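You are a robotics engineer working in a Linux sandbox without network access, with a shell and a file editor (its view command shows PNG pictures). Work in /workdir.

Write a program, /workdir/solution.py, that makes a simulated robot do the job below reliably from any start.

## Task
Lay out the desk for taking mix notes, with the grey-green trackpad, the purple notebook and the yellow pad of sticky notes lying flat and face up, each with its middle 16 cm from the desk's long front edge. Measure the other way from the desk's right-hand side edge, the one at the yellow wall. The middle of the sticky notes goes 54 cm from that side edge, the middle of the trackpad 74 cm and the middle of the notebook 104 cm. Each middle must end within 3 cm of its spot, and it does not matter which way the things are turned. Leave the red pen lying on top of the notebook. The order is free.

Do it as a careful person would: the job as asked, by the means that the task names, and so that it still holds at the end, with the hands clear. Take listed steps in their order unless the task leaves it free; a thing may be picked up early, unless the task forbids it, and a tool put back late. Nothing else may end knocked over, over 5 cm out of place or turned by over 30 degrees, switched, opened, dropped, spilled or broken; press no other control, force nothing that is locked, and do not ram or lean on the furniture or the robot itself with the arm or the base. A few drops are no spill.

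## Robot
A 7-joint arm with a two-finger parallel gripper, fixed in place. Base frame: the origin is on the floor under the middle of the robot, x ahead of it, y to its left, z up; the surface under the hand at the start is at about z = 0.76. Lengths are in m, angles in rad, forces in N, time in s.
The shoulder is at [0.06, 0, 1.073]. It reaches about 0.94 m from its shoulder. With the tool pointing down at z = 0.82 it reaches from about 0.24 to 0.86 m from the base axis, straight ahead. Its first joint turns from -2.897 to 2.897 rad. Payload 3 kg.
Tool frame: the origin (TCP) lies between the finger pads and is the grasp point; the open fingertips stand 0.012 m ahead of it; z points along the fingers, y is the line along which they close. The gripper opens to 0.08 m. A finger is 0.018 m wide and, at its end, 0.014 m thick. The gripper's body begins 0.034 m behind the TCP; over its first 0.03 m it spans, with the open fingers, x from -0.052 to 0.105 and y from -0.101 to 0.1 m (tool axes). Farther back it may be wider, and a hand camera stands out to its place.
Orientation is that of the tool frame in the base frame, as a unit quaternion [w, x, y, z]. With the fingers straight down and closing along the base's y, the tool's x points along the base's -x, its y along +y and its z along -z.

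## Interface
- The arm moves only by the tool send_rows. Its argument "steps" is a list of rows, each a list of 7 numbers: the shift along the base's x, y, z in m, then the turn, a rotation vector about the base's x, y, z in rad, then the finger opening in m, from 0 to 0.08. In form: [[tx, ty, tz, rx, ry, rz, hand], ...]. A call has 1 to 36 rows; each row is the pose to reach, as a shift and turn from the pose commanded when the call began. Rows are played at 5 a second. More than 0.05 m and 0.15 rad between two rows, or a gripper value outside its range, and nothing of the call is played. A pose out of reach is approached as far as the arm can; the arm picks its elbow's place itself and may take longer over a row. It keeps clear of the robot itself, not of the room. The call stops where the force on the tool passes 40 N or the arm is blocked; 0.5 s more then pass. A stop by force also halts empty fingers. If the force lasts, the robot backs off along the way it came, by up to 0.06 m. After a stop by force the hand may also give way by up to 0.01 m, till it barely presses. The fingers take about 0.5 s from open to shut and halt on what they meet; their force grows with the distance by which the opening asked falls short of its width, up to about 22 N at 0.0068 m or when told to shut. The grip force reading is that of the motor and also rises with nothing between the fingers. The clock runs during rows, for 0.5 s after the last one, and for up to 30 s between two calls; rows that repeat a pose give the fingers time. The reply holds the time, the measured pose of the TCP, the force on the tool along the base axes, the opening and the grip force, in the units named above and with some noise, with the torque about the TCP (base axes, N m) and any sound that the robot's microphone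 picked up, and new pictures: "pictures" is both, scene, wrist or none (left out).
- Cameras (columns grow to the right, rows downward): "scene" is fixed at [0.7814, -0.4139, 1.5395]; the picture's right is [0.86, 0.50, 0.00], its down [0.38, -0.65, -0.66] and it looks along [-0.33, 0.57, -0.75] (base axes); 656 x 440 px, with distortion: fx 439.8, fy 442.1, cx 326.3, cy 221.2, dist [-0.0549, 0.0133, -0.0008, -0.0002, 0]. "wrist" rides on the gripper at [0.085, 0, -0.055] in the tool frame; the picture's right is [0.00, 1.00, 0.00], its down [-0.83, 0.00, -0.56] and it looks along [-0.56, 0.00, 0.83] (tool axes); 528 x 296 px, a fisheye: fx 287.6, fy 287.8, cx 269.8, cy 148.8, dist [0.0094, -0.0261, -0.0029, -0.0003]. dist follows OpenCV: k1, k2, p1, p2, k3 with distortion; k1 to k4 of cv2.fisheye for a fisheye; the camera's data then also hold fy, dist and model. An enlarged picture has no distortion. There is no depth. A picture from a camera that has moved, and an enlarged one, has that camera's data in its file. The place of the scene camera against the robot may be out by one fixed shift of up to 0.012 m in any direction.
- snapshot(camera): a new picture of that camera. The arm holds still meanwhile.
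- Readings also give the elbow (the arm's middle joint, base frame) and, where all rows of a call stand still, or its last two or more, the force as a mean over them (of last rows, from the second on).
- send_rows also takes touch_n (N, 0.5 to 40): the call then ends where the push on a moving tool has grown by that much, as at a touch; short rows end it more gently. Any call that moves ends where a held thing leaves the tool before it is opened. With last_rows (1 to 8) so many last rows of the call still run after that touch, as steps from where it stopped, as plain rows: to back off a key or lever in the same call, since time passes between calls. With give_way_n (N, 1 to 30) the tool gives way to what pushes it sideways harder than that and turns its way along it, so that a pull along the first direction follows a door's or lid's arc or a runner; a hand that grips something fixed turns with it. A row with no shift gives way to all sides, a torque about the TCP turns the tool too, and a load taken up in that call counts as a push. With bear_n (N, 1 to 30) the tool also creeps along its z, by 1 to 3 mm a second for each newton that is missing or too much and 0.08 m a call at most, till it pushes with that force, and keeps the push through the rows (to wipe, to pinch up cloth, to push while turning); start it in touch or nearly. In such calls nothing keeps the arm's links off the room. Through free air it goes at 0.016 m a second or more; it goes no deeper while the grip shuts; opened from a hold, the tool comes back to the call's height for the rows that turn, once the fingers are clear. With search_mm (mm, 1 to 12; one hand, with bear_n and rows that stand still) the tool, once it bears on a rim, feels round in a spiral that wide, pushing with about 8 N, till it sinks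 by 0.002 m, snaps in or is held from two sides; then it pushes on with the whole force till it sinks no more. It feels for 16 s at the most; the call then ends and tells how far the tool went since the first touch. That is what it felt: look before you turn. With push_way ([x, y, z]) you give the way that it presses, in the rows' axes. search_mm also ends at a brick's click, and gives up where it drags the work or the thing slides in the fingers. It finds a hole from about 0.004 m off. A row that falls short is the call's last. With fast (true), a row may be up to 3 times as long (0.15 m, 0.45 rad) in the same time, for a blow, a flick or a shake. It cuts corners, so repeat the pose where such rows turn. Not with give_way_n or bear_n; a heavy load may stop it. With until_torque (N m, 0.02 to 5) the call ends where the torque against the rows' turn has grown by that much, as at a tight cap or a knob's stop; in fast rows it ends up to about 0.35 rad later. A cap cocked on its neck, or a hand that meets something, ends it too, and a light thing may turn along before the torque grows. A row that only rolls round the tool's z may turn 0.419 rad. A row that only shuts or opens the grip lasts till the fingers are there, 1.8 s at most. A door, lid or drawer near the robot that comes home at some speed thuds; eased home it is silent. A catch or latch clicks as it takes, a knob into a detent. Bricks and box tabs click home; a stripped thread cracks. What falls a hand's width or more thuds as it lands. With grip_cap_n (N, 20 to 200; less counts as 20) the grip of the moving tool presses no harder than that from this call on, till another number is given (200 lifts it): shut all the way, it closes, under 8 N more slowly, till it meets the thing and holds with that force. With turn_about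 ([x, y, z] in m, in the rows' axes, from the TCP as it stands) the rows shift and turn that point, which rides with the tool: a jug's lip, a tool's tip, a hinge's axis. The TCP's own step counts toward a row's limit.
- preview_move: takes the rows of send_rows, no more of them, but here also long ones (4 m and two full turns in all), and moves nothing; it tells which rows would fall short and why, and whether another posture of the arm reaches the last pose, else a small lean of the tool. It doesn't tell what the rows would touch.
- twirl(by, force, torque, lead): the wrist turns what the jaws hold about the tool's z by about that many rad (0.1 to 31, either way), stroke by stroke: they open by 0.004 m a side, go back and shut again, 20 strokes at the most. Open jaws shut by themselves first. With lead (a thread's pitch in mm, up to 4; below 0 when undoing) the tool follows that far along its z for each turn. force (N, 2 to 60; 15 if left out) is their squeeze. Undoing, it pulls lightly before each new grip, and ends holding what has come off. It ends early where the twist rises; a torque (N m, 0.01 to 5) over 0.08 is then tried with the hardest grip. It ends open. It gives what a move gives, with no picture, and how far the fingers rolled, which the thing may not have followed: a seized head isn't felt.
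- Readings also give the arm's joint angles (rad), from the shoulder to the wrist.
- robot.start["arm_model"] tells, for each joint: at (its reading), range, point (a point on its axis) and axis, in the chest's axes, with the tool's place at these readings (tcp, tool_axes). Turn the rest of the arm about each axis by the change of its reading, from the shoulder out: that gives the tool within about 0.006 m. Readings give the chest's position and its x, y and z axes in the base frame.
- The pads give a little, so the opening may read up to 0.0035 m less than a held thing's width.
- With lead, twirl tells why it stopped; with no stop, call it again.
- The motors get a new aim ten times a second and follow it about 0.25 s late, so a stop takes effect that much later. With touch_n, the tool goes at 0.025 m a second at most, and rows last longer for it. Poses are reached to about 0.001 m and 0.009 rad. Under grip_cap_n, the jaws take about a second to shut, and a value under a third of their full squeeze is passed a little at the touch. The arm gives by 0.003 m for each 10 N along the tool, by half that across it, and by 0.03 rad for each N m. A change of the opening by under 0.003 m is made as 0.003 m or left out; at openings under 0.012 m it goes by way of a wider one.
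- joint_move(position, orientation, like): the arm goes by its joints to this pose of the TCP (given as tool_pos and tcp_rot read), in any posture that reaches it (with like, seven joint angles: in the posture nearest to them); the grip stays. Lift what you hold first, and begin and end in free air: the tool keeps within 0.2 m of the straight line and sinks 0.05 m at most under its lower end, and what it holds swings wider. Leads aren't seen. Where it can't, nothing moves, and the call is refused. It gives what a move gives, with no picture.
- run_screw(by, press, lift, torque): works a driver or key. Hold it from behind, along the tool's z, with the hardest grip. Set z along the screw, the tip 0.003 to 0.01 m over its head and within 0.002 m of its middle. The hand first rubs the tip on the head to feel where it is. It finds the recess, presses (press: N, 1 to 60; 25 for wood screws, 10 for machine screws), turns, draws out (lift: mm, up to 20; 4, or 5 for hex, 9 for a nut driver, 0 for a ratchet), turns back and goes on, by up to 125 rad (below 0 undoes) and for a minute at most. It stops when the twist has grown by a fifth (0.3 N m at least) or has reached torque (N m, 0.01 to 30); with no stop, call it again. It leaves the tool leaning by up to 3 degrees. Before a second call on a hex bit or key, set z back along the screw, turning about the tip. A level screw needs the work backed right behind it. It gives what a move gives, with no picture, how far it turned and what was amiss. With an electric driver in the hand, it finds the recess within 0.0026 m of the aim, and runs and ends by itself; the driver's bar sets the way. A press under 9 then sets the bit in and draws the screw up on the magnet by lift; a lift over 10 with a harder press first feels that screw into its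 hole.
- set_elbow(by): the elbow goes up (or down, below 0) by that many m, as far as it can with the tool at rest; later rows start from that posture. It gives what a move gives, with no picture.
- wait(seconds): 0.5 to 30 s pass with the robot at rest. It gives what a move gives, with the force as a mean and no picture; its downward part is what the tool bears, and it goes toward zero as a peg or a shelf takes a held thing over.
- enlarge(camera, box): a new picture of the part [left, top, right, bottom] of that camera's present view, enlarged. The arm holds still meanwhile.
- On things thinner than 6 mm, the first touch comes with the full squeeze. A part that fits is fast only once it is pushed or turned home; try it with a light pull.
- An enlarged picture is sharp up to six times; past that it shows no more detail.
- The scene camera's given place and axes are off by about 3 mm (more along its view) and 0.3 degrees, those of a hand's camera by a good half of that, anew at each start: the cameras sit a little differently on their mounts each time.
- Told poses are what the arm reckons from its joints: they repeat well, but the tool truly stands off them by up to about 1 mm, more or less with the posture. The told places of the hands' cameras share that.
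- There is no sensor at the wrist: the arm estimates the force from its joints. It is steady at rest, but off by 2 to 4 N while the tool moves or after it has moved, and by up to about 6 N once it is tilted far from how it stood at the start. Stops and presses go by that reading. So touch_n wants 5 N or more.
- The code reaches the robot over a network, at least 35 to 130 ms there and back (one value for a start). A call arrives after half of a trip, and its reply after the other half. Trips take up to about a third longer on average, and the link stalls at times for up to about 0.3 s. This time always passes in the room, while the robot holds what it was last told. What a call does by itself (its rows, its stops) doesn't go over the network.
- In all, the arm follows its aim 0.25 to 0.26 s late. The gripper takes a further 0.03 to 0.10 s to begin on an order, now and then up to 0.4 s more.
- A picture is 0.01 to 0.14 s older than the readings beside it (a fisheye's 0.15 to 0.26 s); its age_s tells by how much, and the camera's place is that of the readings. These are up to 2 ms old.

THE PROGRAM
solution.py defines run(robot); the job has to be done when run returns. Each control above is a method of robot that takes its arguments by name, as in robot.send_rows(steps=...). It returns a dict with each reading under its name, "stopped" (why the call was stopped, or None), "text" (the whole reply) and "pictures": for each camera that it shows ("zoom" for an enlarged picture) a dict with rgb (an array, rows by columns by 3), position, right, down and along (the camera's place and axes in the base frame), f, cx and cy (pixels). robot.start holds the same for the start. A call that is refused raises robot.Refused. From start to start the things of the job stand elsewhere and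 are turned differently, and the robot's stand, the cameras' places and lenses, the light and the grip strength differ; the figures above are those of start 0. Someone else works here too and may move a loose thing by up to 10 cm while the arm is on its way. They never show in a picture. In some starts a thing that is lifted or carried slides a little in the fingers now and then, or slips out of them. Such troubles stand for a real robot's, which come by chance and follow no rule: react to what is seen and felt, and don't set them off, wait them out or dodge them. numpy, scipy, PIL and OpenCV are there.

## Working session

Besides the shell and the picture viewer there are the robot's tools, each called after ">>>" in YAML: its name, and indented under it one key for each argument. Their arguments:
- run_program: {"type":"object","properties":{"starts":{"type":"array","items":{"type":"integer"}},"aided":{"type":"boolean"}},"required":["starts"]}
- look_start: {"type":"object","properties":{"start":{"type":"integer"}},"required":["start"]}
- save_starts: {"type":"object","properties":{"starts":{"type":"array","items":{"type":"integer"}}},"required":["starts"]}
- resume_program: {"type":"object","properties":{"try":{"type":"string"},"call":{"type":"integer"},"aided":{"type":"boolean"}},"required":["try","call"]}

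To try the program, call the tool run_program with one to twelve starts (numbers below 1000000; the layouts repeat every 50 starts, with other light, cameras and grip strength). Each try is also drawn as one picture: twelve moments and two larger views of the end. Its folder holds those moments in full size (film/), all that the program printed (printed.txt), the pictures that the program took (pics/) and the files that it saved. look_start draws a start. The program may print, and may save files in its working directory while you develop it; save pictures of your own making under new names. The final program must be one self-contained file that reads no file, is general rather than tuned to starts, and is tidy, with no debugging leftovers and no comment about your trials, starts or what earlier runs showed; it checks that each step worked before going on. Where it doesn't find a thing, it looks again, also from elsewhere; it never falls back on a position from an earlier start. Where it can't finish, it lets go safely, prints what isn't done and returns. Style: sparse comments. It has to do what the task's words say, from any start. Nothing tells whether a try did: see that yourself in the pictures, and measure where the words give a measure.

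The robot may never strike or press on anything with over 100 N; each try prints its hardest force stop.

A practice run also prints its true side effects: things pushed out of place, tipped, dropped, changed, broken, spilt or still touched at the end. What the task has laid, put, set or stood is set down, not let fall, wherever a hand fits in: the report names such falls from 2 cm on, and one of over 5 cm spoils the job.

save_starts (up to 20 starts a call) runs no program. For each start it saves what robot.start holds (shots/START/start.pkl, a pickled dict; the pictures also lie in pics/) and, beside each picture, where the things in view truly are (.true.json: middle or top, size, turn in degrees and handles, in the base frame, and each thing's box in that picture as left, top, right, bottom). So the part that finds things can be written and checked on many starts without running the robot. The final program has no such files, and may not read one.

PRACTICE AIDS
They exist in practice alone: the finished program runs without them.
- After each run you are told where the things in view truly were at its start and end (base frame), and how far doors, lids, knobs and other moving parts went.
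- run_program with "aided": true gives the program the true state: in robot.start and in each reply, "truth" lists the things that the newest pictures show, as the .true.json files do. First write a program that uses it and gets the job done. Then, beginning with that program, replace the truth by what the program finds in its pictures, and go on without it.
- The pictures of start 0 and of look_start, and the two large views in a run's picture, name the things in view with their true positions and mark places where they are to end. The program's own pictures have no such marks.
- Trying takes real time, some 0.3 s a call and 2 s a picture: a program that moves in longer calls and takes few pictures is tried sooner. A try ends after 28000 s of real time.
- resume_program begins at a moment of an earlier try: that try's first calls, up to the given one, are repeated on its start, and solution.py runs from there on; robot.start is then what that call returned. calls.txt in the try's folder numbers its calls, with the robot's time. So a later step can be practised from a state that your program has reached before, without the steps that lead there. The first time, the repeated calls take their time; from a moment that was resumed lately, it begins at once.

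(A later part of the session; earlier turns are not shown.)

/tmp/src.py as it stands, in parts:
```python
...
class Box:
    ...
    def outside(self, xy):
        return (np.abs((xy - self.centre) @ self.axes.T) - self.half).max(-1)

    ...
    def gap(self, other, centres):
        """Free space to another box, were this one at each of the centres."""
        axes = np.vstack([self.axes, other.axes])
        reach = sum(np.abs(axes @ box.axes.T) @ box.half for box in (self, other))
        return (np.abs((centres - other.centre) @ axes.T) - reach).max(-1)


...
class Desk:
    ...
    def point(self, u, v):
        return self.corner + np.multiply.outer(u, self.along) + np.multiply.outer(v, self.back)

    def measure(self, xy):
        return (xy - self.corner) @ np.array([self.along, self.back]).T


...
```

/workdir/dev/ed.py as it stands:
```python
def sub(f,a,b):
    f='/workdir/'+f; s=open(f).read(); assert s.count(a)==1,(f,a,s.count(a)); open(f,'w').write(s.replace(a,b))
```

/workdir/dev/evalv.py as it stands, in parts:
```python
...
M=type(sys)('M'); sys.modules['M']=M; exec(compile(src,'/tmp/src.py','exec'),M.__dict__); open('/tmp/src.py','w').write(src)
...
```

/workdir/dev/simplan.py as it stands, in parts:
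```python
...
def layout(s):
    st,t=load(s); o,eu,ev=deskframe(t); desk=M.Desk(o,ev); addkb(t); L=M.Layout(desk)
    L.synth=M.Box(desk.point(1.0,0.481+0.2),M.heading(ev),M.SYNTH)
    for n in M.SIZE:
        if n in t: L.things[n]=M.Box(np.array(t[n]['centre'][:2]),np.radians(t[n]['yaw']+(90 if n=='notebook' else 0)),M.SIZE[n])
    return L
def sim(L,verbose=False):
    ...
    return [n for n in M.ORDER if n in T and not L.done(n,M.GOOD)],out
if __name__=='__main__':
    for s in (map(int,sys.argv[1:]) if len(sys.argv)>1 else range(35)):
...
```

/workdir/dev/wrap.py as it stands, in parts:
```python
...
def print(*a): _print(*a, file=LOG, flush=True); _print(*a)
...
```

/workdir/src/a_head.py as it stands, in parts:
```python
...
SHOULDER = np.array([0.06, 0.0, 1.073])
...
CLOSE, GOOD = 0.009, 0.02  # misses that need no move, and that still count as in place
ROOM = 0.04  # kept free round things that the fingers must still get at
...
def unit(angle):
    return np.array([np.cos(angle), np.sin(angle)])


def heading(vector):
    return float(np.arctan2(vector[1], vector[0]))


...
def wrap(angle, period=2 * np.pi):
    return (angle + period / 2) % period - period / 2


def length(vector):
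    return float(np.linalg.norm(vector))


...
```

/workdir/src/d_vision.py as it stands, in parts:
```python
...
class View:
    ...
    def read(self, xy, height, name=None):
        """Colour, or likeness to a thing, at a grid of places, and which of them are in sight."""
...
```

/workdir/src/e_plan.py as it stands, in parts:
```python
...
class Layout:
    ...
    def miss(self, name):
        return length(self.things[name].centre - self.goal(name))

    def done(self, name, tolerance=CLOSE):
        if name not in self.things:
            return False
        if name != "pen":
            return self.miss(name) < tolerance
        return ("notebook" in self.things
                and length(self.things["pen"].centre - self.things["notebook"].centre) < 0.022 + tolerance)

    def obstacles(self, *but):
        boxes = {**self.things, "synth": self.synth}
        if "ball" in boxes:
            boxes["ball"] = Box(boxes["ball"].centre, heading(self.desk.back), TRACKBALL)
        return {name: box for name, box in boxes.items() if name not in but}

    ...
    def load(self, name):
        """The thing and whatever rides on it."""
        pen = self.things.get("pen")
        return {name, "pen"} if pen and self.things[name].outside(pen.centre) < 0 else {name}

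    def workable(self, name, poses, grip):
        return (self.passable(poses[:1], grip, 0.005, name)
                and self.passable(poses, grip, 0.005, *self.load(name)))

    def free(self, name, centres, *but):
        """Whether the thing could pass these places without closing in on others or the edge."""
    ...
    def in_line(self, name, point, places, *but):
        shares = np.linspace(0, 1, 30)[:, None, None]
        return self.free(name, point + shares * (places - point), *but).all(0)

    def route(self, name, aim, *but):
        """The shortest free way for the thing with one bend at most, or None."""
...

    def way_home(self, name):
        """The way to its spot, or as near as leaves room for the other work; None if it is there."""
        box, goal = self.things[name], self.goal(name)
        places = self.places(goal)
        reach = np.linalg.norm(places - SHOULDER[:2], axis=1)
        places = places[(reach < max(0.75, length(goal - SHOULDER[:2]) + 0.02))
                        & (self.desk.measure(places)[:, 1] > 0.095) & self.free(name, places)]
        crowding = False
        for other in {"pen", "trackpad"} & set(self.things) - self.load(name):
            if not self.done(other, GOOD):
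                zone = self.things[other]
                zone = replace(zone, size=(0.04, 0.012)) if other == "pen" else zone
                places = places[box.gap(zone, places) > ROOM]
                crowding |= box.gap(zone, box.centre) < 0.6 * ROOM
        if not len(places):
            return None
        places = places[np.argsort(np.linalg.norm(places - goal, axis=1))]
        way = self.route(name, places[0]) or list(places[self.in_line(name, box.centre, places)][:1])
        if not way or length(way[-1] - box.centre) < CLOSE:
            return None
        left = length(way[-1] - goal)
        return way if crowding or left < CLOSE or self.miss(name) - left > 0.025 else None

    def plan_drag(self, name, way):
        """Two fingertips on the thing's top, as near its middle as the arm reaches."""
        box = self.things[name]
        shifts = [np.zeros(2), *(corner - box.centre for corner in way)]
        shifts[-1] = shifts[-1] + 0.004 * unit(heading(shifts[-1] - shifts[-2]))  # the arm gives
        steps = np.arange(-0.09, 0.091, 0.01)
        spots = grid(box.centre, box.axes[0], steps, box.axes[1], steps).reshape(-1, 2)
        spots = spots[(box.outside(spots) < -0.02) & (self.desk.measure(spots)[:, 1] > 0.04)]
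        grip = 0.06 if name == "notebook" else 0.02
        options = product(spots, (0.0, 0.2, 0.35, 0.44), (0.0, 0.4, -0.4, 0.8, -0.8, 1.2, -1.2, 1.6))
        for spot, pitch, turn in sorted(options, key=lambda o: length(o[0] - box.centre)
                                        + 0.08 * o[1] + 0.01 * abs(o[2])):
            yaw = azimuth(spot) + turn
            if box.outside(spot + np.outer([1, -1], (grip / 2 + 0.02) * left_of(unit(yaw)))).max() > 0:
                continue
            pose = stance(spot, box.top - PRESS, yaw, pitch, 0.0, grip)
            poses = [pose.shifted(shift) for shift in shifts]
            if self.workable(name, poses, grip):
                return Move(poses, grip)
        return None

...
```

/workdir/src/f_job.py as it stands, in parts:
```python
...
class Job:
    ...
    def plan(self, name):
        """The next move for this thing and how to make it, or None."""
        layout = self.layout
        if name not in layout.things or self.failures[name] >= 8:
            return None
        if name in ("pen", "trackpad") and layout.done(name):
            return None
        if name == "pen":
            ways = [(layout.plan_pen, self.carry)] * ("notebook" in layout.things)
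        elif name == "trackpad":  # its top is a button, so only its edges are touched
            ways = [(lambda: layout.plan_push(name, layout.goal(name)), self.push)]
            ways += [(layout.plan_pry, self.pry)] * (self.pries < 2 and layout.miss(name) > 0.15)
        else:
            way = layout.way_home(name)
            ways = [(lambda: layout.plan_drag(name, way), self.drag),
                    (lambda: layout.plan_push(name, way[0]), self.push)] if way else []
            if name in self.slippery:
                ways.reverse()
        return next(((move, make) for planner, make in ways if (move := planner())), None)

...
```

>>> run_program:
  starts: [127,69,67,84,82]
  aided: true

```text
start 127: the program ran to its end; ended at 238 s after 163 calls; force stops 0; side effects: none; picture: runs/028_start127/film.png
truly, at the start (base frame, m): trackpad middle [0.597, 0.161, 0.765], turned -90.0 degrees; desk front top [0.47, 0.37, 0.76], turned -90.0 degrees; notebook middle [0.545, 0.467, 0.766], turned -90.0 degrees; pen middle [0.484, 0.133, 0.765], turned 95.0 degrees; sticky notes middle [0.477, -0.154, 0.765], turned -132.0 degrees; second alt key middle [0.686, 0.401, 0.767], slid to -0.0 (shut 0.0, open 0.001); menu key middle [0.686, 0.378, 0.767], slid to -0.0 (shut 0.0, open 0.001); second control key middle [0.686, 0.353, 0.767], slid to -0.0 (shut 0.0, open 0.001); left arrow key middle [0.687, 0.326, 0.767], slid to -0.0 (shut 0.0, open 0.001); space bar middle [0.685, 0.476, 0.767], slid to -0.0 (shut 0.0, open 0.001); down arrow key middle [0.687, 0.308, 0.767], slid to -0.0 (shut 0.0, open 0.001); trackpad click plate middle [0.595, 0.161, 0.768], slid to -0.0 (shut 0.0, open 0.001); slash key middle [0.704, 0.399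, 0.767], slid to -0.0 (shut 0.0, open 0.001); right arrow key middle [0.687, 0.29, 0.767], slid to -0.0 (shut 0.0, open 0.001); full-stop key middle [0.704, 0.417, 0.767], slid to -0.0 (shut 0.0, open 0.001); second shift key middle [0.704, 0.365, 0.767], slid to -0.0 (shut 0.0, open 0.001)
truly, at the end (base frame, m): trackpad middle [0.473, 0.125, 0.765], turned -89.0 degrees; desk front top [0.47, 0.37, 0.76], turned -90.0 degrees; notebook middle [0.47, 0.427, 0.766], turned -90.0 degrees; pen middle [0.468, 0.423, 0.778], turned 0.0 degrees; sticky notes middle [0.473, -0.071, 0.765], turned -131.0 degrees; menu click button middle [0.66, -0.079, 0.776], slid to -0.0 (shut 0.0, open 0.001); main click button middle [0.657, -0.017, 0.776], slid to -0.0 (shut 0.0, open 0.001); trackpad click plate middle [0.471, 0.125, 0.768], slid to -0.0 (shut 0.0, open 0.001); trackball ball middle [0.703, -0.045, 0.795], turned -90.0 degrees; trackball middle [0.698, -0.048, 0.776], turned -88.0 degrees; cassette middle [0.51, -0.34, 0.766], turned -102.0 degrees; cassette middle [0.39, -0.33, 0.766], turned -83.0 degrees; backup drive middle [0.65, -0.375, 0.765], turned -82.0 degrees; keypad enter key middle [0.688, 0.212, 0.767], slid to -0.0 (shut 0.0, open 0.001); treble b key middle [0.843, 0.065, 0.817], turned to -0.0 degrees (shut 0.0, open 3.0); keypad tab key middle [0.706, 0.213, 0.767], slid to -0.0 (shut 0.0, open 0.001)
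truly, parts that move: second alt key slides from 0 (shut) to 1 (open) mm: -0 at the start, -0 to -0 on the way, -0 at the end; menu key slides from 0 (shut) to 1 (open) mm: -0 at the start, -0 to -0 on the way, -0 at the end; second control key slides from 0 (shut) to 1 (open) mm: -0 at the start, -0 to -0 on the way, -0 at the end; left arrow key slides from 0 (shut) to 1 (open) mm: -0 at the start, -0 to -0 on the way, -0 at the end; space bar slides from 0 (shut) to 1 (open) mm: -0 at the start, -0 to -0 on the way, -0 at the end; down arrow key slides from 0 (shut) to 1 (open) mm: -0 at the start, -0 to -0 on the way, -0 at the end; trackpad click plate slides from 0 (shut) to 1 (open) mm: -0 at the start, -0 to -0 on the way, -0 at the end; slash key slides from 0 (shut) to 1 (open) mm: -0 at the start, -0 to -0 on the way, -0 at the end
Pen: it did not arrive in the fingers.
The desk is laid out.

start 69: the program ran to its end; ended at 303 s after 191 calls; force stops 0; side effects: none; picture: runs/028_start69/film.png
truly, at the start (base frame, m): trackpad middle [0.838, 0.115, 0.765], turned -90.0 degrees; desk front top [0.57, 0.37, 0.76], turned -90.0 degrees; notebook middle [0.6, 0.639, 0.766], turned -90.0 degrees; pen middle [0.63, 0.372, 0.765], turned 111.0 degrees; sticky notes middle [0.645, -0.086, 0.765], turned -58.0 degrees; cassette middle [0.49, -0.33, 0.766], turned -83.0 degrees; cassette middle [0.61, -0.34, 0.766], turned -102.0 degrees; tape rewind key middle [0.458, -0.478, 0.81], slid to -0.0 (shut 0.0, open 0.003); menu click button middle [0.76, -0.079, 0.776], slid to -0.0 (shut 0.0, open 0.001); tape play key middle [0.458, -0.522, 0.81], slid to -0.0 (shut 0.0, open 0.003); main click button middle [0.757, -0.017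, 0.776], slid to -0.0 (shut 0.0, open 0.001); cassette lid middle [0.552, -0.522, 0.815], turned to 0.3 degrees (shut 0.0, open 100.0); trackball ball middle [0.803, -0.045, 0.795], turned -90.0 degrees; cassette player middle [0.562, -0.522, 0.787], turned -90.0 degrees; backup drive middle [0.75, -0.375, 0.765], turned -82.0 degrees; tape stop key middle [0.458, -0.566, 0.81], slid to -0.0 (shut 0.0, open 0.003)
truly, at the end (base frame, m): trackpad middle [0.57, 0.123, 0.765], turned -110.0 degrees; desk front top [0.57, 0.37, 0.76], turned -90.0 degrees; notebook middle [0.569, 0.432, 0.766], turned -89.0 degrees; pen middle [0.573, 0.425, 0.778], turned -179.0 degrees; sticky notes middle [0.569, -0.076, 0.765], turned -58.0 degrees; menu click button middle [0.76, -0.079, 0.776], slid to -0.0 (shut 0.0, open 0.001); main click button middle [0.757, -0.018, 0.776], slid to -0.0 (shut 0.0, open 0.001); trackpad click plate middle [0.568, 0.123, 0.768], slid to -0.0 (shut 0.0, open 0.001); trackball ball middle [0.803, -0.045, 0.795], turned -90.0 degrees; trackball middle [0.799, -0.049, 0.776], turned -88.0 degrees; cassette middle [0.49, -0.33, 0.766], turned -83.0 degrees; cassette middle [0.61, -0.34, 0.766], turned -102.0 degrees; backup drive middle [0.75, -0.375, 0.765], turned -82.0 degrees; treble b key middle [0.943, 0.065, 0.817], turned to -0.0 degrees (shut 0.0, open 3.0); highest c key middle [0.952, 0.044, 0.817], turned to -0.0 degrees (shut 0.0, open 3.0); keypad enter key middle [0.783, 0.238, 0.767], slid to -0.0 (shut 0.0, open 0.001)
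truly, parts that move: tape rewind key slides from 0 (shut) to 3 (open) mm: -0 at the start, -0 to -0 on the way, -0 at the end; menu click button slides from 0 (shut) to 1 (open) mm: -0 at the start, -0 to -0 on the way, -0 at the end; tape play key slides from 0 (shut) to 3 (open) mm: -0 at the start, -0 to -0 on the way, -0 at the end; main click button slides from 0 (shut) to 1 (open) mm: -0 at the start, -0 to -0 on the way, -0 at the end; cassette lid turns from 0 (shut) to 100 (open) degrees: 0.3 at the start, 0.3 to 0.3 on the way, 0.3 at the end; tape stop key slides from 0 (shut) to 3 (open) mm: -0 at the start, -0 to -0 on the way, -0 at the end; copy button slides from 0 (shut) to 2 (open) mm: -0 at the start, -0 to -0 on the way, -0 at the end; keypad zero key slides from 0 (shut) to 1 (open) mm: -0 at the start, -0 to -0 on the way, -0 at the end
Pen: it did not arrive in the fingers.
The desk is laid out.

start 67: the program ran to its end; ended at 330 s after 212 calls; force stops 0; side effects: none; picture: runs/028_start67/film.png
truly, at the start (base frame, m): trackpad middle [0.838, 0.115, 0.765], turned -90.0 degrees; desk front top [0.57, 0.37, 0.76], turned -90.0 degrees; notebook middle [0.569, 0.509, 0.766], turned -90.0 degrees; pen middle [0.548, 0.168, 0.765], turned -72.0 degrees; sticky notes middle [0.643, -0.094, 0.765], turned -47.0 degrees
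truly, at the end (base frame, m): trackpad middle [0.572, 0.124, 0.765], turned -109.0 degrees; desk front top [0.57, 0.37, 0.76], turned -90.0 degrees; notebook middle [0.571, 0.426, 0.766], turned -91.0 degrees; pen middle [0.569, 0.424, 0.778], turned -1.0 degrees; sticky notes middle [0.569, -0.073, 0.765], turned -47.0 degrees; menu click button middle [0.76, -0.079, 0.776], slid to -0.0 (shut 0.0, open 0.001); main click button middle [0.757, -0.017, 0.776], slid to -0.0 (shut 0.0, open 0.001); trackpad click plate middle [0.57, 0.125, 0.768], slid to -0.0 (shut 0.0, open 0.001); trackball ball middle [0.803, -0.045, 0.795], turned -90.0 degrees; trackball middle [0.798, -0.048, 0.776], turned -88.0 degrees; cassette middle [0.61, -0.34, 0.766], turned -102.0 degrees; cassette middle [0.49, -0.33, 0.766], turned -83.0 degrees; backup drive middle [0.75, -0.375, 0.765], turned -82.0 degrees; treble b key middle [0.943, 0.065, 0.817], turned to -0.0 degrees (shut 0.0, open 3.0); highest c key middle [0.952, 0.044, 0.817], turned to -0.0 degrees (shut 0.0, open 3.0); treble a key middle [0.942, 0.089, 0.817], turned to -0.0 degrees (shut 0.0, open 3.0)
truly, parts that move: tape rewind key slides from 0 (shut) to 3 (open) mm: -0 at the start, -0 to -0 on the way, -0 at the end; cassette lid turns from 0 (shut) to 100 (open) degrees: 0.3 at the start, 0.3 to 0.3 on the way, 0.3 at the end; keypad enter key slides from 0 (shut) to 1 (open) mm: -0 at the start, -0 to -0 on the way, -0 at the end; keypad tab key slides from 0 (shut) to 1 (open) mm: -0 at the start, -0 to -0 on the way, -0 at the end; keypad full-stop key slides from 0 (shut) to 1 (open) mm: -0 at the start, -0 to -0 on the way, -0 at the end; keypad three key slides from 0 (shut) to 1 (open) mm: -0 at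 the start, -0 to -0 on the way, -0 at the end; keypad equals key slides from 0 (shut) to 1 (open) mm: -0 at the start, -0 to -0 on the way, -0 at the end; keypad six key slides from 0 (shut) to 1 (open) mm: -0 at the start, -0 to -0 on the way, -0 at the end
Pen: it did not arrive in the fingers.
The desk is laid out.

start 84: the program ran to its end; ended at 353 s after 218 calls; force stops 0; side effects: none; picture: runs/028_start84/film.png
truly, at the start (base frame, m): trackpad middle [0.738, 0.115, 0.765], turned -90.0 degrees; desk front top [0.47, 0.37, 0.76], turned -90.0 degrees; notebook middle [0.537, 0.716, 0.766], turned -90.0 degrees; pen middle [0.415, 0.245, 0.765], turned -55.0 degrees; sticky notes middle [0.56, -0.13, 0.765], turned -90.0 degrees
truly, at the end (base frame, m): trackpad middle [0.473, 0.12, 0.765], turned -110.0 degrees; desk front top [0.47, 0.37, 0.76], turned -90.0 degrees; notebook middle [0.471, 0.417, 0.766], turned -91.0 degrees; pen middle [0.472, 0.415, 0.778], turned -1.0 degrees; sticky notes middle [0.468, -0.078, 0.765], turned -90.0 degrees; menu click button middle [0.66, -0.079, 0.776], slid to -0.0 (shut 0.0, open 0.001); main click button middle [0.657, -0.017, 0.776], slid to -0.0 (shut 0.0, open 0.001); trackpad click plate middle [0.471, 0.121, 0.768], slid to -0.0 (shut 0.0, open 0.001); trackball ball middle [0.703, -0.045, 0.795], turned -90.0 degrees; trackball middle [0.698, -0.048, 0.776], turned -88.0 degrees; cassette middle [0.51, -0.34, 0.766], turned -102.0 degrees; cassette middle [0.39, -0.33, 0.766], turned -83.0 degrees; backup drive middle [0.65, -0.375, 0.765], turned -82.0 degrees; treble b key middle [0.843, 0.065, 0.817], turned to -0.0 degrees (shut 0.0, open 3.0); highest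 c key middle [0.852, 0.044, 0.817], turned to -0.0 degrees (shut 0.0, open 3.0); treble a key middle [0.842, 0.089, 0.817], turned to -0.0 degrees (shut 0.0, open 3.0)
truly, parts that move: cassette lid turns from 0 (shut) to 100 (open) degrees: 0.3 at the start, 0.3 to 0.3 on the way, 0.3 at the end; tape rewind key slides from 0 (shut) to 3 (open) mm: -0 at the start, -0 to -0 on the way, -0 at the end; treble d key turns from 0 (shut) to 3 (open) degrees: -0 at the start, -0 to -0 on the way, -0 at the end; treble e key turns from 0 (shut) to 3 (open) degrees: -0 at the start, -0 to -0 on the way, -0 at the end; treble c key turns from 0 (shut) to 3 (open) degrees: -0 at the start, -0 to -0 on the way, -0 at the end; treble f key turns from 0 (shut) to 3 (open) degrees: -0 at the start, -0 to -0 on the way, -0 at the end; alto b key turns from 0 (shut) to 3 (open) degrees: -0 at the start, -0 to -0 on the way, -0 at the end; treble g key turns from 0 (shut) to 3 (open) degrees: -0 at the start, -0 to -0 on the way, -0 at the end
Pen: it did not arrive in the fingers.
The desk is laid out.

start 82: the program ran to its end; ended at 187 s after 108 calls; force stops 0; side effects: none; picture: runs/028_start82/film.png
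truly, at the start (base frame, m): trackpad middle [0.682, 0.162, 0.765], turned -89.0 degrees; desk front top [0.57, 0.32, 0.76], turned -90.0 degrees; notebook middle [0.486, 0.59, 0.766], turned -90.0 degrees; pen middle [0.462, 0.416, 0.765], turned 1.0 degrees; sticky notes middle [0.61, -0.197, 0.765], turned -144.0 degrees; trackpad click plate middle [0.68, 0.161, 0.768], slid to -0.0 (shut 0.0, open 0.001); main click button middle [0.757, -0.067, 0.776], slid to -0.0 (shut 0.0, open 0.001); menu click button middle [0.76, -0.129, 0.776], slid to -0.0 (shut 0.0, open 0.001); trackball ball middle [0.803, -0.095, 0.795], turned -90.0 degrees; trackball middle [0.798, -0.098, 0.776], turned -88.0 degrees; cassette middle [0.49, -0.38, 0.766], turned -83.0 degrees; cassette middle [0.61, -0.39, 0.766], turned -102.0 degrees
truly, at the end (base frame, m): trackpad middle [0.57, 0.071, 0.765], turned -91.0 degrees; desk front top [0.57, 0.32, 0.76], turned -90.0 degrees; notebook middle [0.56, 0.553, 0.766], turned -90.0 degrees; pen middle [0.499, 0.469, 0.765], turned 0.0 degrees; sticky notes middle [0.57, -0.125, 0.765], turned -144.0 degrees; menu click button middle [0.76, -0.129, 0.776], slid to -0.0 (shut 0.0, open 0.001); main click button middle [0.757, -0.067, 0.776], slid to -0.0 (shut 0.0, open 0.001); trackpad click plate middle [0.568, 0.071, 0.768], slid to -0.0 (shut 0.0, open 0.001); trackball ball middle [0.803, -0.095, 0.795], turned -90.0 degrees; trackball middle [0.798, -0.098, 0.776], turned -88.0 degrees; cassette middle [0.61, -0.39, 0.766], turned -102.0 degrees; cassette middle [0.49, -0.38, 0.766], turned -83.0 degrees; backup drive middle [0.75, -0.425, 0.765], turned -82.0 degrees; keypad enter key middle [0.788, 0.163, 0.767], slid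 to -0.0 (shut 0.0, open 0.001); treble b key middle [0.943, 0.015, 0.817], turned to -0.0 degrees (shut 0.0, open 3.0); highest c key middle [0.952, -0.006, 0.817], turned to -0.0 degrees (shut 0.0, open 3.0)
truly, parts that move: trackpad click plate slides from 0 (shut) to 1 (open) mm: -0 at the start, -0 to -0 on the way, -0 at the end; main click button slides from 0 (shut) to 1 (open) mm: -0 at the start, -0 to -0 on the way, -0 at the end; menu click button slides from 0 (shut) to 1 (open) mm: -0 at the start, -0 to -0 on the way, -0 at the end; cassette lid turns from 0 (shut) to 100 (open) degrees: 0.3 at the start, 0.3 to 0.3 on the way, 0.3 at the end; tape rewind key slides from 0 (shut) to 3 (open) mm: -0 at the start, -0 to -0 on the way, -0 at the end; copy button slides from 0 (shut) to 2 (open) mm: -0 at the start, -0 to -0 on the way, -0 at the end; treble e key turns from 0 (shut) to 3 (open) degrees: -0 at the start, -0 to -0 on the way, -0 at the end; treble d key turns from 0 (shut) to 3 (open) degrees: -0 at the start, -0 to -0 on the way, -0 at the end
Pen: it did not arrive in the fingers.
Not in place: notebook, pen.
```

```bash
cd /workdir && python3 dev/brief.py
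```

```text
== 028_start67 dr:no ca:pe dr:no dr:no dr:no ca:pe dr:no dr:st pr:tr pu:tr pu:tr pu:tr pu:tr {'no': 1.15, 'tr': 1.13, 'st': 1.23, 'pe': 1.17, 'ke': 0.87, 'ba': 1.06} kb [('1.025 0.423', '1')] [('1.052 0.425', '-2')]
      desk [ 0.413 -0.614] [1.    0.001] err [array([6., 2.]), array([6., 1.])] synth 0.482 views 5
      INJECTED drop at 0.003977141727140421 pen vs notebook -72.80746249190378
      Pen: it did not arrive in the fingers.
      The desk is laid out.
== 028_start69 dr:no ca:pe dr:no dr:no ca:pe dr:st pr:tr pu:tr pu:tr pu:tr pu:tr {'no': 0.91, 'tr': 1.01, 'st': 1.17, 'pe': 1.07, 'ke': 0.78, 'ba': 1.07} kb [('1.023 0.423', '1')] [('1.047 0.425', '-1')]
      spot notebook v4 [1.247 0.193] 89 s0.91 err [-9. -0.] -1
      INJECTED drop at 0.0034219791928807725 pen vs notebook -69.47856752930393
      Pen: it did not arrive in the fingers.
      spot pen v22 FAILED 0.12
      spot pen v23 FAILED 0.07
      spot pen v24 FAILED 0.11
      spot pen v25 FAILED 0.13
      spot pen v25 FAILED 0.13
      The desk is laid out.
== 028_start82 dr:no ca:pe dr:st pu:tr pu:tr pu:tr {'no': 1.11, 'tr': 1.14, 'st': 1.12, 'pe': 1.2, 'ke': 0.69, 'ba': 1.05} kb [('1.03  0.423', '1')] [('1.028 0.423', '1')]
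      INJECTED drop at 0.0037201653880594987 pen vs notebook 1.5809696569109553
      Pen: it did not arrive in the fingers.
      Not in place: notebook, pen.
== 028_start84 dr:no ca:pe dr:no dr:no dr:no ca:pe dr:no dr:st pr:tr pu:tr pu:tr pu:tr pu:tr {'no': 0.6, 'tr': 1.05, 'st': 1.19, 'pe': 1.27, 'ke': 0.77, 'ba': 1.08} kb [('1.032 0.422', '1')] [('1.059 0.424', '-2')]
      INJECTED drop at 0.003809999522393137 pen vs notebook -55.993393104722486
      Pen: it did not arrive in the fingers.
      The desk is laid out.
== 028_start127 dr:no ca:pe dr:no dr:no ca:pe dr:no dr:st pu:tr pu:tr pu:tr {'no': 0.99, 'tr': 1.14, 'st': 1.2, 'pe': 1.21, 'ke': 0.96, 'ba': 1.07} kb [('1.024 0.421', '1')] [('1.024 0.421', '1')]
      desk [ 0.313 -0.614] [1.    0.002] err [array([6., 2.]), array([6., 1.])] synth 0.48 views 5
      INJECTED drop at 0.003956159468583964 pen vs notebook -84.78862285486116
      Pen: it did not arrive in the fingers.
      The desk is laid out.
```

```bash
cd /workdir && for s in 82 69 67 127; do echo == $s; grep -vE "lower|resync|dragged|pushed|keyboard|ball" runs/028_start$s/log.txt | sed -n '6,34p' | cut -c1-110 | sed '/drag sticky/,$d'; done
```

```text
== 82
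  spot notebook v5 [1.258 0.079] 90 s1.19 err [-1.  1.] -0
  spot pen v6 [1.088 0.055] -89 s1.31 err [3. 2.] 0
drag notebook t28 [1.258 0.079]-2->[1.218 0.154] g0.06 lean0.00 yaw0.94
  spot notebook v11 [1.22  0.151] 90 s1.20 err [-1.  0.] -0
  spot pen v12 [1.088 0.054] -89 s1.30 err [3. 2.] 0
carry pen t52 [1.088 0.054]-5->[1.22  0.151] g0.036 lean0.00 yaw0.02
INJECTED drop at 0.0037201653880594987 pen vs notebook 1.5809696569109553
Pen: it did not arrive in the fingers.
  spot pen v17 [1.14  0.092] -90 s1.32 err [2. 2.] 0
  spot sticky notes v18 [0.472 0.198] -54 s1.31 err [1. 0.] 1
== 69
  spot notebook v5 [1.248 0.193] 90 s1.27 err [-8. -1.] 0
  spot pen v6 [0.987 0.22 ] 21 s1.26 err [-2. -3.] -0
drag notebook t25 [1.246 0.191]-2->[1.144 0.157] g0.06 lean0.20 yaw0.86
  spot notebook v10 [1.149 0.16 ] 90 s1.16 err [-7. -1.] -0
  spot pen v11 [0.987 0.22 ] 20 s1.26 err [-2. -3.] -1
carry pen t44 [0.987 0.22 ]-5->[1.149 0.16 ] g0.036 lean0.00 yaw1.92
INJECTED drop at 0.0034219791928807725 pen vs notebook -69.47856752930393
Pen: it did not arrive in the fingers.
  spot pen v15 [1.068 0.188] 21 s1.31 err [-0. -2.] -1
  spot notebook v16 [1.15  0.161] 90 s1.17 err [-5.  1.] -0
drag notebook t69 [1.15  0.161]-3->[0.926 0.161] g0.06 lean0.00 yaw1.61
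  spot notebook v20 [0.927 0.16 ] -89 s1.23 err [-6. -0.] -0
  spot sticky notes v21 [0.529 0.233] -58 s1.31 err [-2. -4.] 0
  spot pen v22 FAILED 0.12
  spot pen v23 FAILED 0.07
  spot pen v24 FAILED 0.11
  spot pen v25 FAILED 0.13
  spot pen v25 FAILED 0.13
  spot pen v26 [0.845 0.189] -89 s1.30 err [-6. -3.] 0
drag notebook t109 [0.927 0.16 ]-2->[1.044 0.16 ] g0.06 lean0.00 yaw0.55
  spot notebook v30 [1.043 0.162] -89 s1.23 err [-6.  0.] -0
  spot pen v31 [0.849 0.188] -89 s1.31 err [-2. -4.] 0
carry pen t131 [0.849 0.188]-5->[1.043 0.162] g0.036 lean0.00 yaw0.02
  spot pen v37 [1.04  0.163] -90 s1.31 err [-2. -3.] -0
  spot sticky notes v38 [0.529 0.233] 32 s1.27 err [-2. -4.] 0
== 67
  spot notebook v5 [1.121 0.159] 90 s1.19 err [-2.  1.] -0
  spot pen v6 [0.78  0.138] 17 s1.24 err [-2.  1.] -1
drag notebook t24 [1.121 0.159]-2->[1.036 0.16 ] g0.06 lean0.00 yaw0.78
  spot notebook v10 [1.037 0.162] 90 s1.21 err [-2.  1.] -0
  spot pen v11 [0.78  0.137] 17 s1.27 err [-2.  1.] -1
carry pen t43 [0.78  0.137]-5->[1.037 0.162] g0.036 lean0.00 yaw1.87
INJECTED drop at 0.003977141727140421 pen vs notebook -72.80746249190378
Pen: it did not arrive in the fingers.
  spot pen v15 [0.95  0.143] 17 s1.30 err [-3.  0.] -1
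  spot sticky notes v16 [0.519 0.23 ] 43 s1.27 err [-1. -1.] -0
  spot notebook v17 [1.037 0.162] 90 s1.16 err [-2.  1.] -0
drag notebook t76 [1.037 0.162]-2->[1.094 0.16 ] g0.06 lean0.00 yaw0.69
  spot notebook v21 [1.093 0.162] 90 s1.17 err [-2.  2.] -0
  spot pen v22 [1.007 0.142] 12 s1.26 err [-2. -1.] -2
  spot sticky notes v23 [0.52 0.23] 43 s1.27 err [-1. -1.] -0
drag notebook t96 [1.093 0.162]-2->[1.154 0.16 ] g0.06 lean0.00 yaw0.75
  spot notebook v27 [1.153 0.161] 90 s1.18 err [-3.  2.] -0
  spot pen v28 [1.067 0.141] 10 s1.22 err [-3. -1.] -3
drag notebook t115 [1.153 0.161]-2->[1.213 0.097] g0.06 lean0.00 yaw0.81
  spot notebook v32 [1.211 0.098] 90 s1.15 err [-4.  1.] -0
  spot pen v33 [1.071 0.103] 34 s1.31 err [-3.  0.] -0
carry pen t135 [1.071 0.103]-5->[1.211 0.098] g0.036 lean0.00 yaw2.16
  spot pen v39 [1.211 0.099] 90 s1.32 err [-2.  3.] -0
  spot notebook v40 [1.212 0.099] 90 s1.15 err [-2.  2.] -0
drag notebook t164 [1.212 0.099]-2->[1.036 0.161] g0.06 lean0.00 yaw0.52
  spot notebook v44 [1.039 0.161] 89 s1.19 err [-2.  1.] 0
  spot sticky notes v45 [0.52 0.23] 43 s1.26 err [-1. -1.] -0
== 127
  spot notebook v5 [1.078 0.235] 89 s0.99 err [-3.  1.] -0
  spot pen v6 [0.749 0.17 ] 5 s1.22 err [ 2. -2.] 0
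drag notebook t23 [1.078 0.235]-2->[1.038 0.156] g0.06 lean0.00 yaw0.76
  spot notebook v10 [1.038 0.156] 90 s0.99 err [-3.  0.] -0
  spot pen v11 [0.749 0.17 ] 5 s1.25 err [ 2. -2.] 0
carry pen t42 [0.749 0.17 ]-5->[1.038 0.156] g0.036 lean0.00 yaw1.66
INJECTED drop at 0.003956159468583964 pen vs notebook -84.78862285486116
Pen: it did not arrive in the fingers.
  spot pen v15 [0.959 0.16 ] 4 s1.22 err [ 2. -1.] -0
  spot notebook v16 [1.039 0.157] 90 s0.99 err [-2.  0.] -0
drag notebook t68 [1.039 0.157]-2->[1.104 0.16 ] g0.06 lean0.00 yaw0.80
  spot notebook v20 [1.102 0.163] 90 s1.04 err [-2.  0.] -0
  spot pen v21 [0.984 0.162] -2 s1.22 err [ 2. -1.] -1
drag notebook t85 [1.102 0.163]-2->[1.134 0.16 ] g0.06 lean0.00 yaw0.87
  spot notebook v25 [1.133 0.16 ] 90 s1.06 err [-3.  0.] -0
  spot pen v26 [0.985 0.162] -1 s1.25 err [ 2. -2.] 1
carry pen t102 [0.985 0.162]-5->[1.133 0.16 ] g0.036 lean0.00 yaw1.56
  spot pen v31 [1.133 0.16 ] 89 s1.30 err [1. 2.] -1
  spot notebook v32 [1.134 0.161] 89 s1.00 err [-2.  1.] -0
drag notebook t128 [1.134 0.161]-2->[1.036 0.16 ] g0.06 lean0.00 yaw0.50
  spot notebook v36 [1.039 0.16 ] 90 s1.01 err [-2.  0.] -0
  spot sticky notes v37 [0.46  0.164] 48 s1.25 err [-0. -1.] 0
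```

```bash
cd /workdir/dev && python3 - <<'E'
from ed import sub
s=open('/workdir/src/e_plan.py').read()
a=s[s.index('    def way_home'):s.index('    def plan_drag')]
sub('src/e_plan.py',a,'''    def work_zones(self, name):
        """Where the fingers must still get at other things."""
        return [replace(box, size=(0.04, 0.012)) if other == "pen" else box
                for other, box in self.things.items()
                if other in {"pen", "trackpad"} - self.load(name) and not self.done(other, GOOD)]

    def way_home(self, name):
        """The way to its spot, or as near as leaves room for other work; None if it is there."""
        box, goal = self.things[name], self.goal(name)
        zones = self.work_zones(name)
        crowding = any(box.gap(zone, box.centre) < 0.6 * ROOM for zone in zones)
        limit = max(0.83 if crowding else 0.75, length(goal - SHOULDER[:2]) + 0.02)
        places = self.places(goal)
        places = places[(np.linalg.norm(places - SHOULDER[:2], axis=1) < limit)
                        & (self.desk.measure(places)[:, 1] > 0.095) & self.free(name, places)]
        for zone in zones:
            places = places[box.gap(zone, places) > ROOM]
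        if not len(places):
            return None
        places = places[np.argsort(np.linalg.norm(places - goal, axis=1))]
        way = self.route(name, places[0]) or list(places[self.in_line(name, box.centre, places)][:1])
        if not way or length(way[-1] - box.centre) < CLOSE:
            return None
        left = length(way[-1] - goal)
        return way if crowding or left < CLOSE or self.miss(name) - left > 0.025 else None

''')
sub('src/e_plan.py','''    def workable(self''','''    def pen_is_against(self, name):
        box = self.things[name]
        return ("pen" in set(self.things) - self.load(name)
                and box.gap(self.things["pen"], box.centre) < 0.6 * ROOM)

    def workable(self''')
sub('src/f_job.py','''        if name == "pen":
            ways''','''        if name == "notebook" and layout.pen_is_against(name) and self.plan("pen"):
            return None
        if name == "pen":
            ways''')
E
cat > simpen.py <<'E'
from simplan import *
from multiprocessing import Pool
def one(k):
    rng=np.random.default_rng(k); s=k%35; L=layout(s); T=L.things; d=L.desk
    nb=T['notebook']; mode=k//35%2
    for _ in range(2000):
        c=nb.centre+rng.uniform(0,.1)*M.unit(rng.uniform(0,7)) if mode else d.point(rng.uniform(1.04,1.2),.16)
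        b=M.replace(nb,centre=c,angle=nb.angle+rng.normal(0,.05))
        p=M.replace(T['pen'],centre=c+rng.uniform(.05,.16)*M.unit(rng.uniform(0,7)),angle=nb.angle+rng.choice([0,np.pi/2,rng.uniform(0,7)]))
        g=b.gap(p,c); o=b.outside(p.centre)
        if not(-.02<o<.035) or (g<-.002 and g>-.012): continue
        if d.measure(c)[1]<.07 or d.measure(p.centre)[1]<.03 or M.length(p.centre-M.SHOULDER[:2])>.75: continue
        if all(x.gap(y,x.centre)>.005 for x in(b,p) for n,y in L.obstacles('pen','notebook').items()): break
    else: return None
    p.base=.013*(o<0); T['notebook'],T['pen']=b,p
    desc=f'{k} nb{d.measure(b.centre)} pen{d.measure(p.centre)} a{np.degrees(M.wrap(p.angle-b.angle,np.pi)):.0f} gap{g:.3f} o{o:.3f}'
    left,out=sim(L); out=[x for x in out if x[5:8] in('not','pen')]
    return desc,left,out
if __name__=='__main__':
    R=[r for r in Pool(2).map(one,range(int(sys.argv[1]))) if r]
    print(len(R),collections.Counter(len(r[2]) for r in R))
    for d,l,o in R:
        if l or len(o)>4: print(d,l,'; '.join(o))
E
time python3 simpen.py 140 | cut -c1-420
```

```text
140 Counter({2: 111, 3: 20, 1: 7, 0: 2})
45 nb[1.293 0.109] pen[1.188 0.043] a-1 gap0.020 o0.026 ['notebook', 'pen'] 
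121 nb[1.28  0.163] pen[1.183 0.103] a-1 gap0.012 o0.018 ['notebook', 'pen'] 
real	1m10.281s
user	2m11.244s
sys	0m0.783s
```

```bash
cd /workdir/dev && cat > simmove.py <<'E'
from simplan import *
from multiprocessing import Pool
def one(k):
    rng=np.random.default_rng(k); s=k%35; L=layout(s); T=L.things; d=L.desk
    n=sys.argv[2].split(',')[k//35%len(sys.argv[2].split(','))]; nb=T[n]
    for _ in range(2000):
        b=M.replace(nb,centre=nb.centre+rng.uniform(.04,.1)*M.unit(rng.uniform(0,7)),angle=nb.angle+rng.normal(0,.15))
        if d.measure(b.centre)[1]<(.04 if n=='pen' else .06): continue
        if all(b.gap(y,b.centre)>(.014 if m=='ball' else .003) for m,y in L.obstacles(n).items()): break
    else: return None
    T[n]=b; desc=f'{k} {n} {d.measure(b.centre)} a{np.degrees(M.wrap(b.angle-M.heading(d.along),np.pi)):.0f} reach{M.length(b.centre-M.SHOULDER[:2]):.2f}'
    left,out=sim(L)
    return desc,left,out
if __name__=='__main__':
    R=[r for r in Pool(2).map(one,range(int(sys.argv[1]))) if r]
    print(len(R),collections.Counter(len(r[2]) for r in R))
    for d,l,o in R:
        if l or len(o)>10: print(d,l,'; '.join(o))
E
time python3 simmove.py 420 "notebook,pen,trackpad,sticky notes" | cut -c1-380
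```

```text
414 Counter({8: 122, 6: 110, 5: 89, 9: 73, 7: 15, 4: 4, 12: 1})
9 notebook [1.412 0.161] a76 reach0.94 ['notebook', 'pen'] carr pen[0.91 0.09] g4 l0.00 2s; drag sti[0.54 0.16] g2 l0.00 off0.00 3s; pry tra[0.73 0.4 ] g0 l0.21 y1.6 3s; push tra[0.75 0.36] g0 l0.35 y-0.0 2s; push tra[0.76 0.2 ] g6 l0.35 y-0.4; carr pen[0.91 0.07] g4 l0.00; push tra[0.73 0.18] g6 l0.12 y1.2 2s; push tra[0.74 0.16] g6 l0.12 y-0.4 2s; carr pen[0.9  0.13] g4 l0.00
10 notebook [1.379 0.199] a83 reach0.98 ['notebook', 'pen'] carr pen[0.92 0.09] g4 l0.00; drag sti[0.54 0.16] g2 l0.00 off0.00; pry tra[0.73 0.4 ] g0 l0.21 y1.6 2s; push tra[0.75 0.36] g0 l0.35 y0.0 2s; push tra[0.76 0.2 ] g6 l0.35 y-0.4; push tra[0.73 0.18] g6 l0.12 y1.2; push tra[0.74 0.16] g6 l0.12 y-0.4
26 notebook [1.439 0.166] a-80 reach0.94 ['notebook', 'pen', 'trackpad'] carr pen[0.65 0.14] g4 l0.00; drag sti[0.53 0.16] g2 l0.00 off0.00; carr pen[0.68 0.14] g4 l0.00; drag sti[0.54 0.16] g2 l0.00 off0.00 2s; push tra[0.73 0.23] g6 l0.12 y1.6 2s; carr pen[0.69 0.11] g2 l0.00 2s; push tra[0.73 0.19] g6 l0.12 y0.0 2s
163 notebook [1.352 0.322] a-82 reach0.97 ['notebook', 'pen'] carr pen[0.83 0.25] g4 l0.00 2s; drag sti[0.54 0.16] g2 l0.00 off0.00 2s; pry tra[0.73 0.4 ] g0 l0.21 y1.6 3s; push tra[0.75 0.36] g0 l0.35 y-0.0 2s; carr pen[0.85 0.23] g4 l0.00; push tra[0.75 0.29] g6 l0.35 y-0.4 2s; carr pen[0.88 0.22] g4 l0.00; push tra[0.76 0.22] g6 l0.12 y-0.4; carr pen[0.89 0.17] g4 l0.00; pus
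166 notebook [1.447 0.202] a-79 reach0.97 ['notebook', 'pen', 'trackpad'] carr pen[0.65 0.14] g4 l0.00 2s; drag sti[0.53 0.16] g2 l0.00 off0.00; carr pen[0.68 0.14] g4 l0.00 2s; drag sti[0.54 0.16] g2 l0.00 off0.00 2s; push tra[0.73 0.23] g6 l0.12 y1.6 2s; carr pen[0.69 0.11] g2 l0.00 3s; push tra[0.73 0.19] g6 l0.12 y0.0
289 notebook [1.385 0.271] a88 reach0.97 ['notebook', 'pen'] carr pen[0.9  0.07] g4 l0.00 2s; drag sti[0.54 0.16] g2 l0.00 off0.00 2s; pry tra[0.73 0.4 ] g0 l0.21 y1.6 3s; push tra[0.75 0.36] g0 l0.35 y-0.0 2s; push tra[0.76 0.2 ] g6 l0.35 y-0.4 2s; push tra[0.73 0.18] g6 l0.12 y1.2 2s; carr pen[0.88 0.17] g4 l0.00 2s; push tra[0.74 0.16] g6 l0.12 y-0.4 2s
290 notebook [1.345 0.199] a74 reach0.95 ['notebook', 'pen'] carr pen[0.93 0.1 ] g4 l0.00; drag sti[0.54 0.16] g2 l0.00 off0.00 2s; pry tra[0.73 0.4 ] g0 l0.21 y1.6 2s; push tra[0.75 0.36] g0 l0.35 y0.0 3s; push tra[0.76 0.2 ] g6 l0.35 y-0.4 3s; push tra[0.73 0.18] g6 l0.12 y1.2 3s; push tra[0.74 0.16] g6 l0.12 y-0.4 3s
real	3m39.469s
user	6m54.598s
sys	0m2.370s
```

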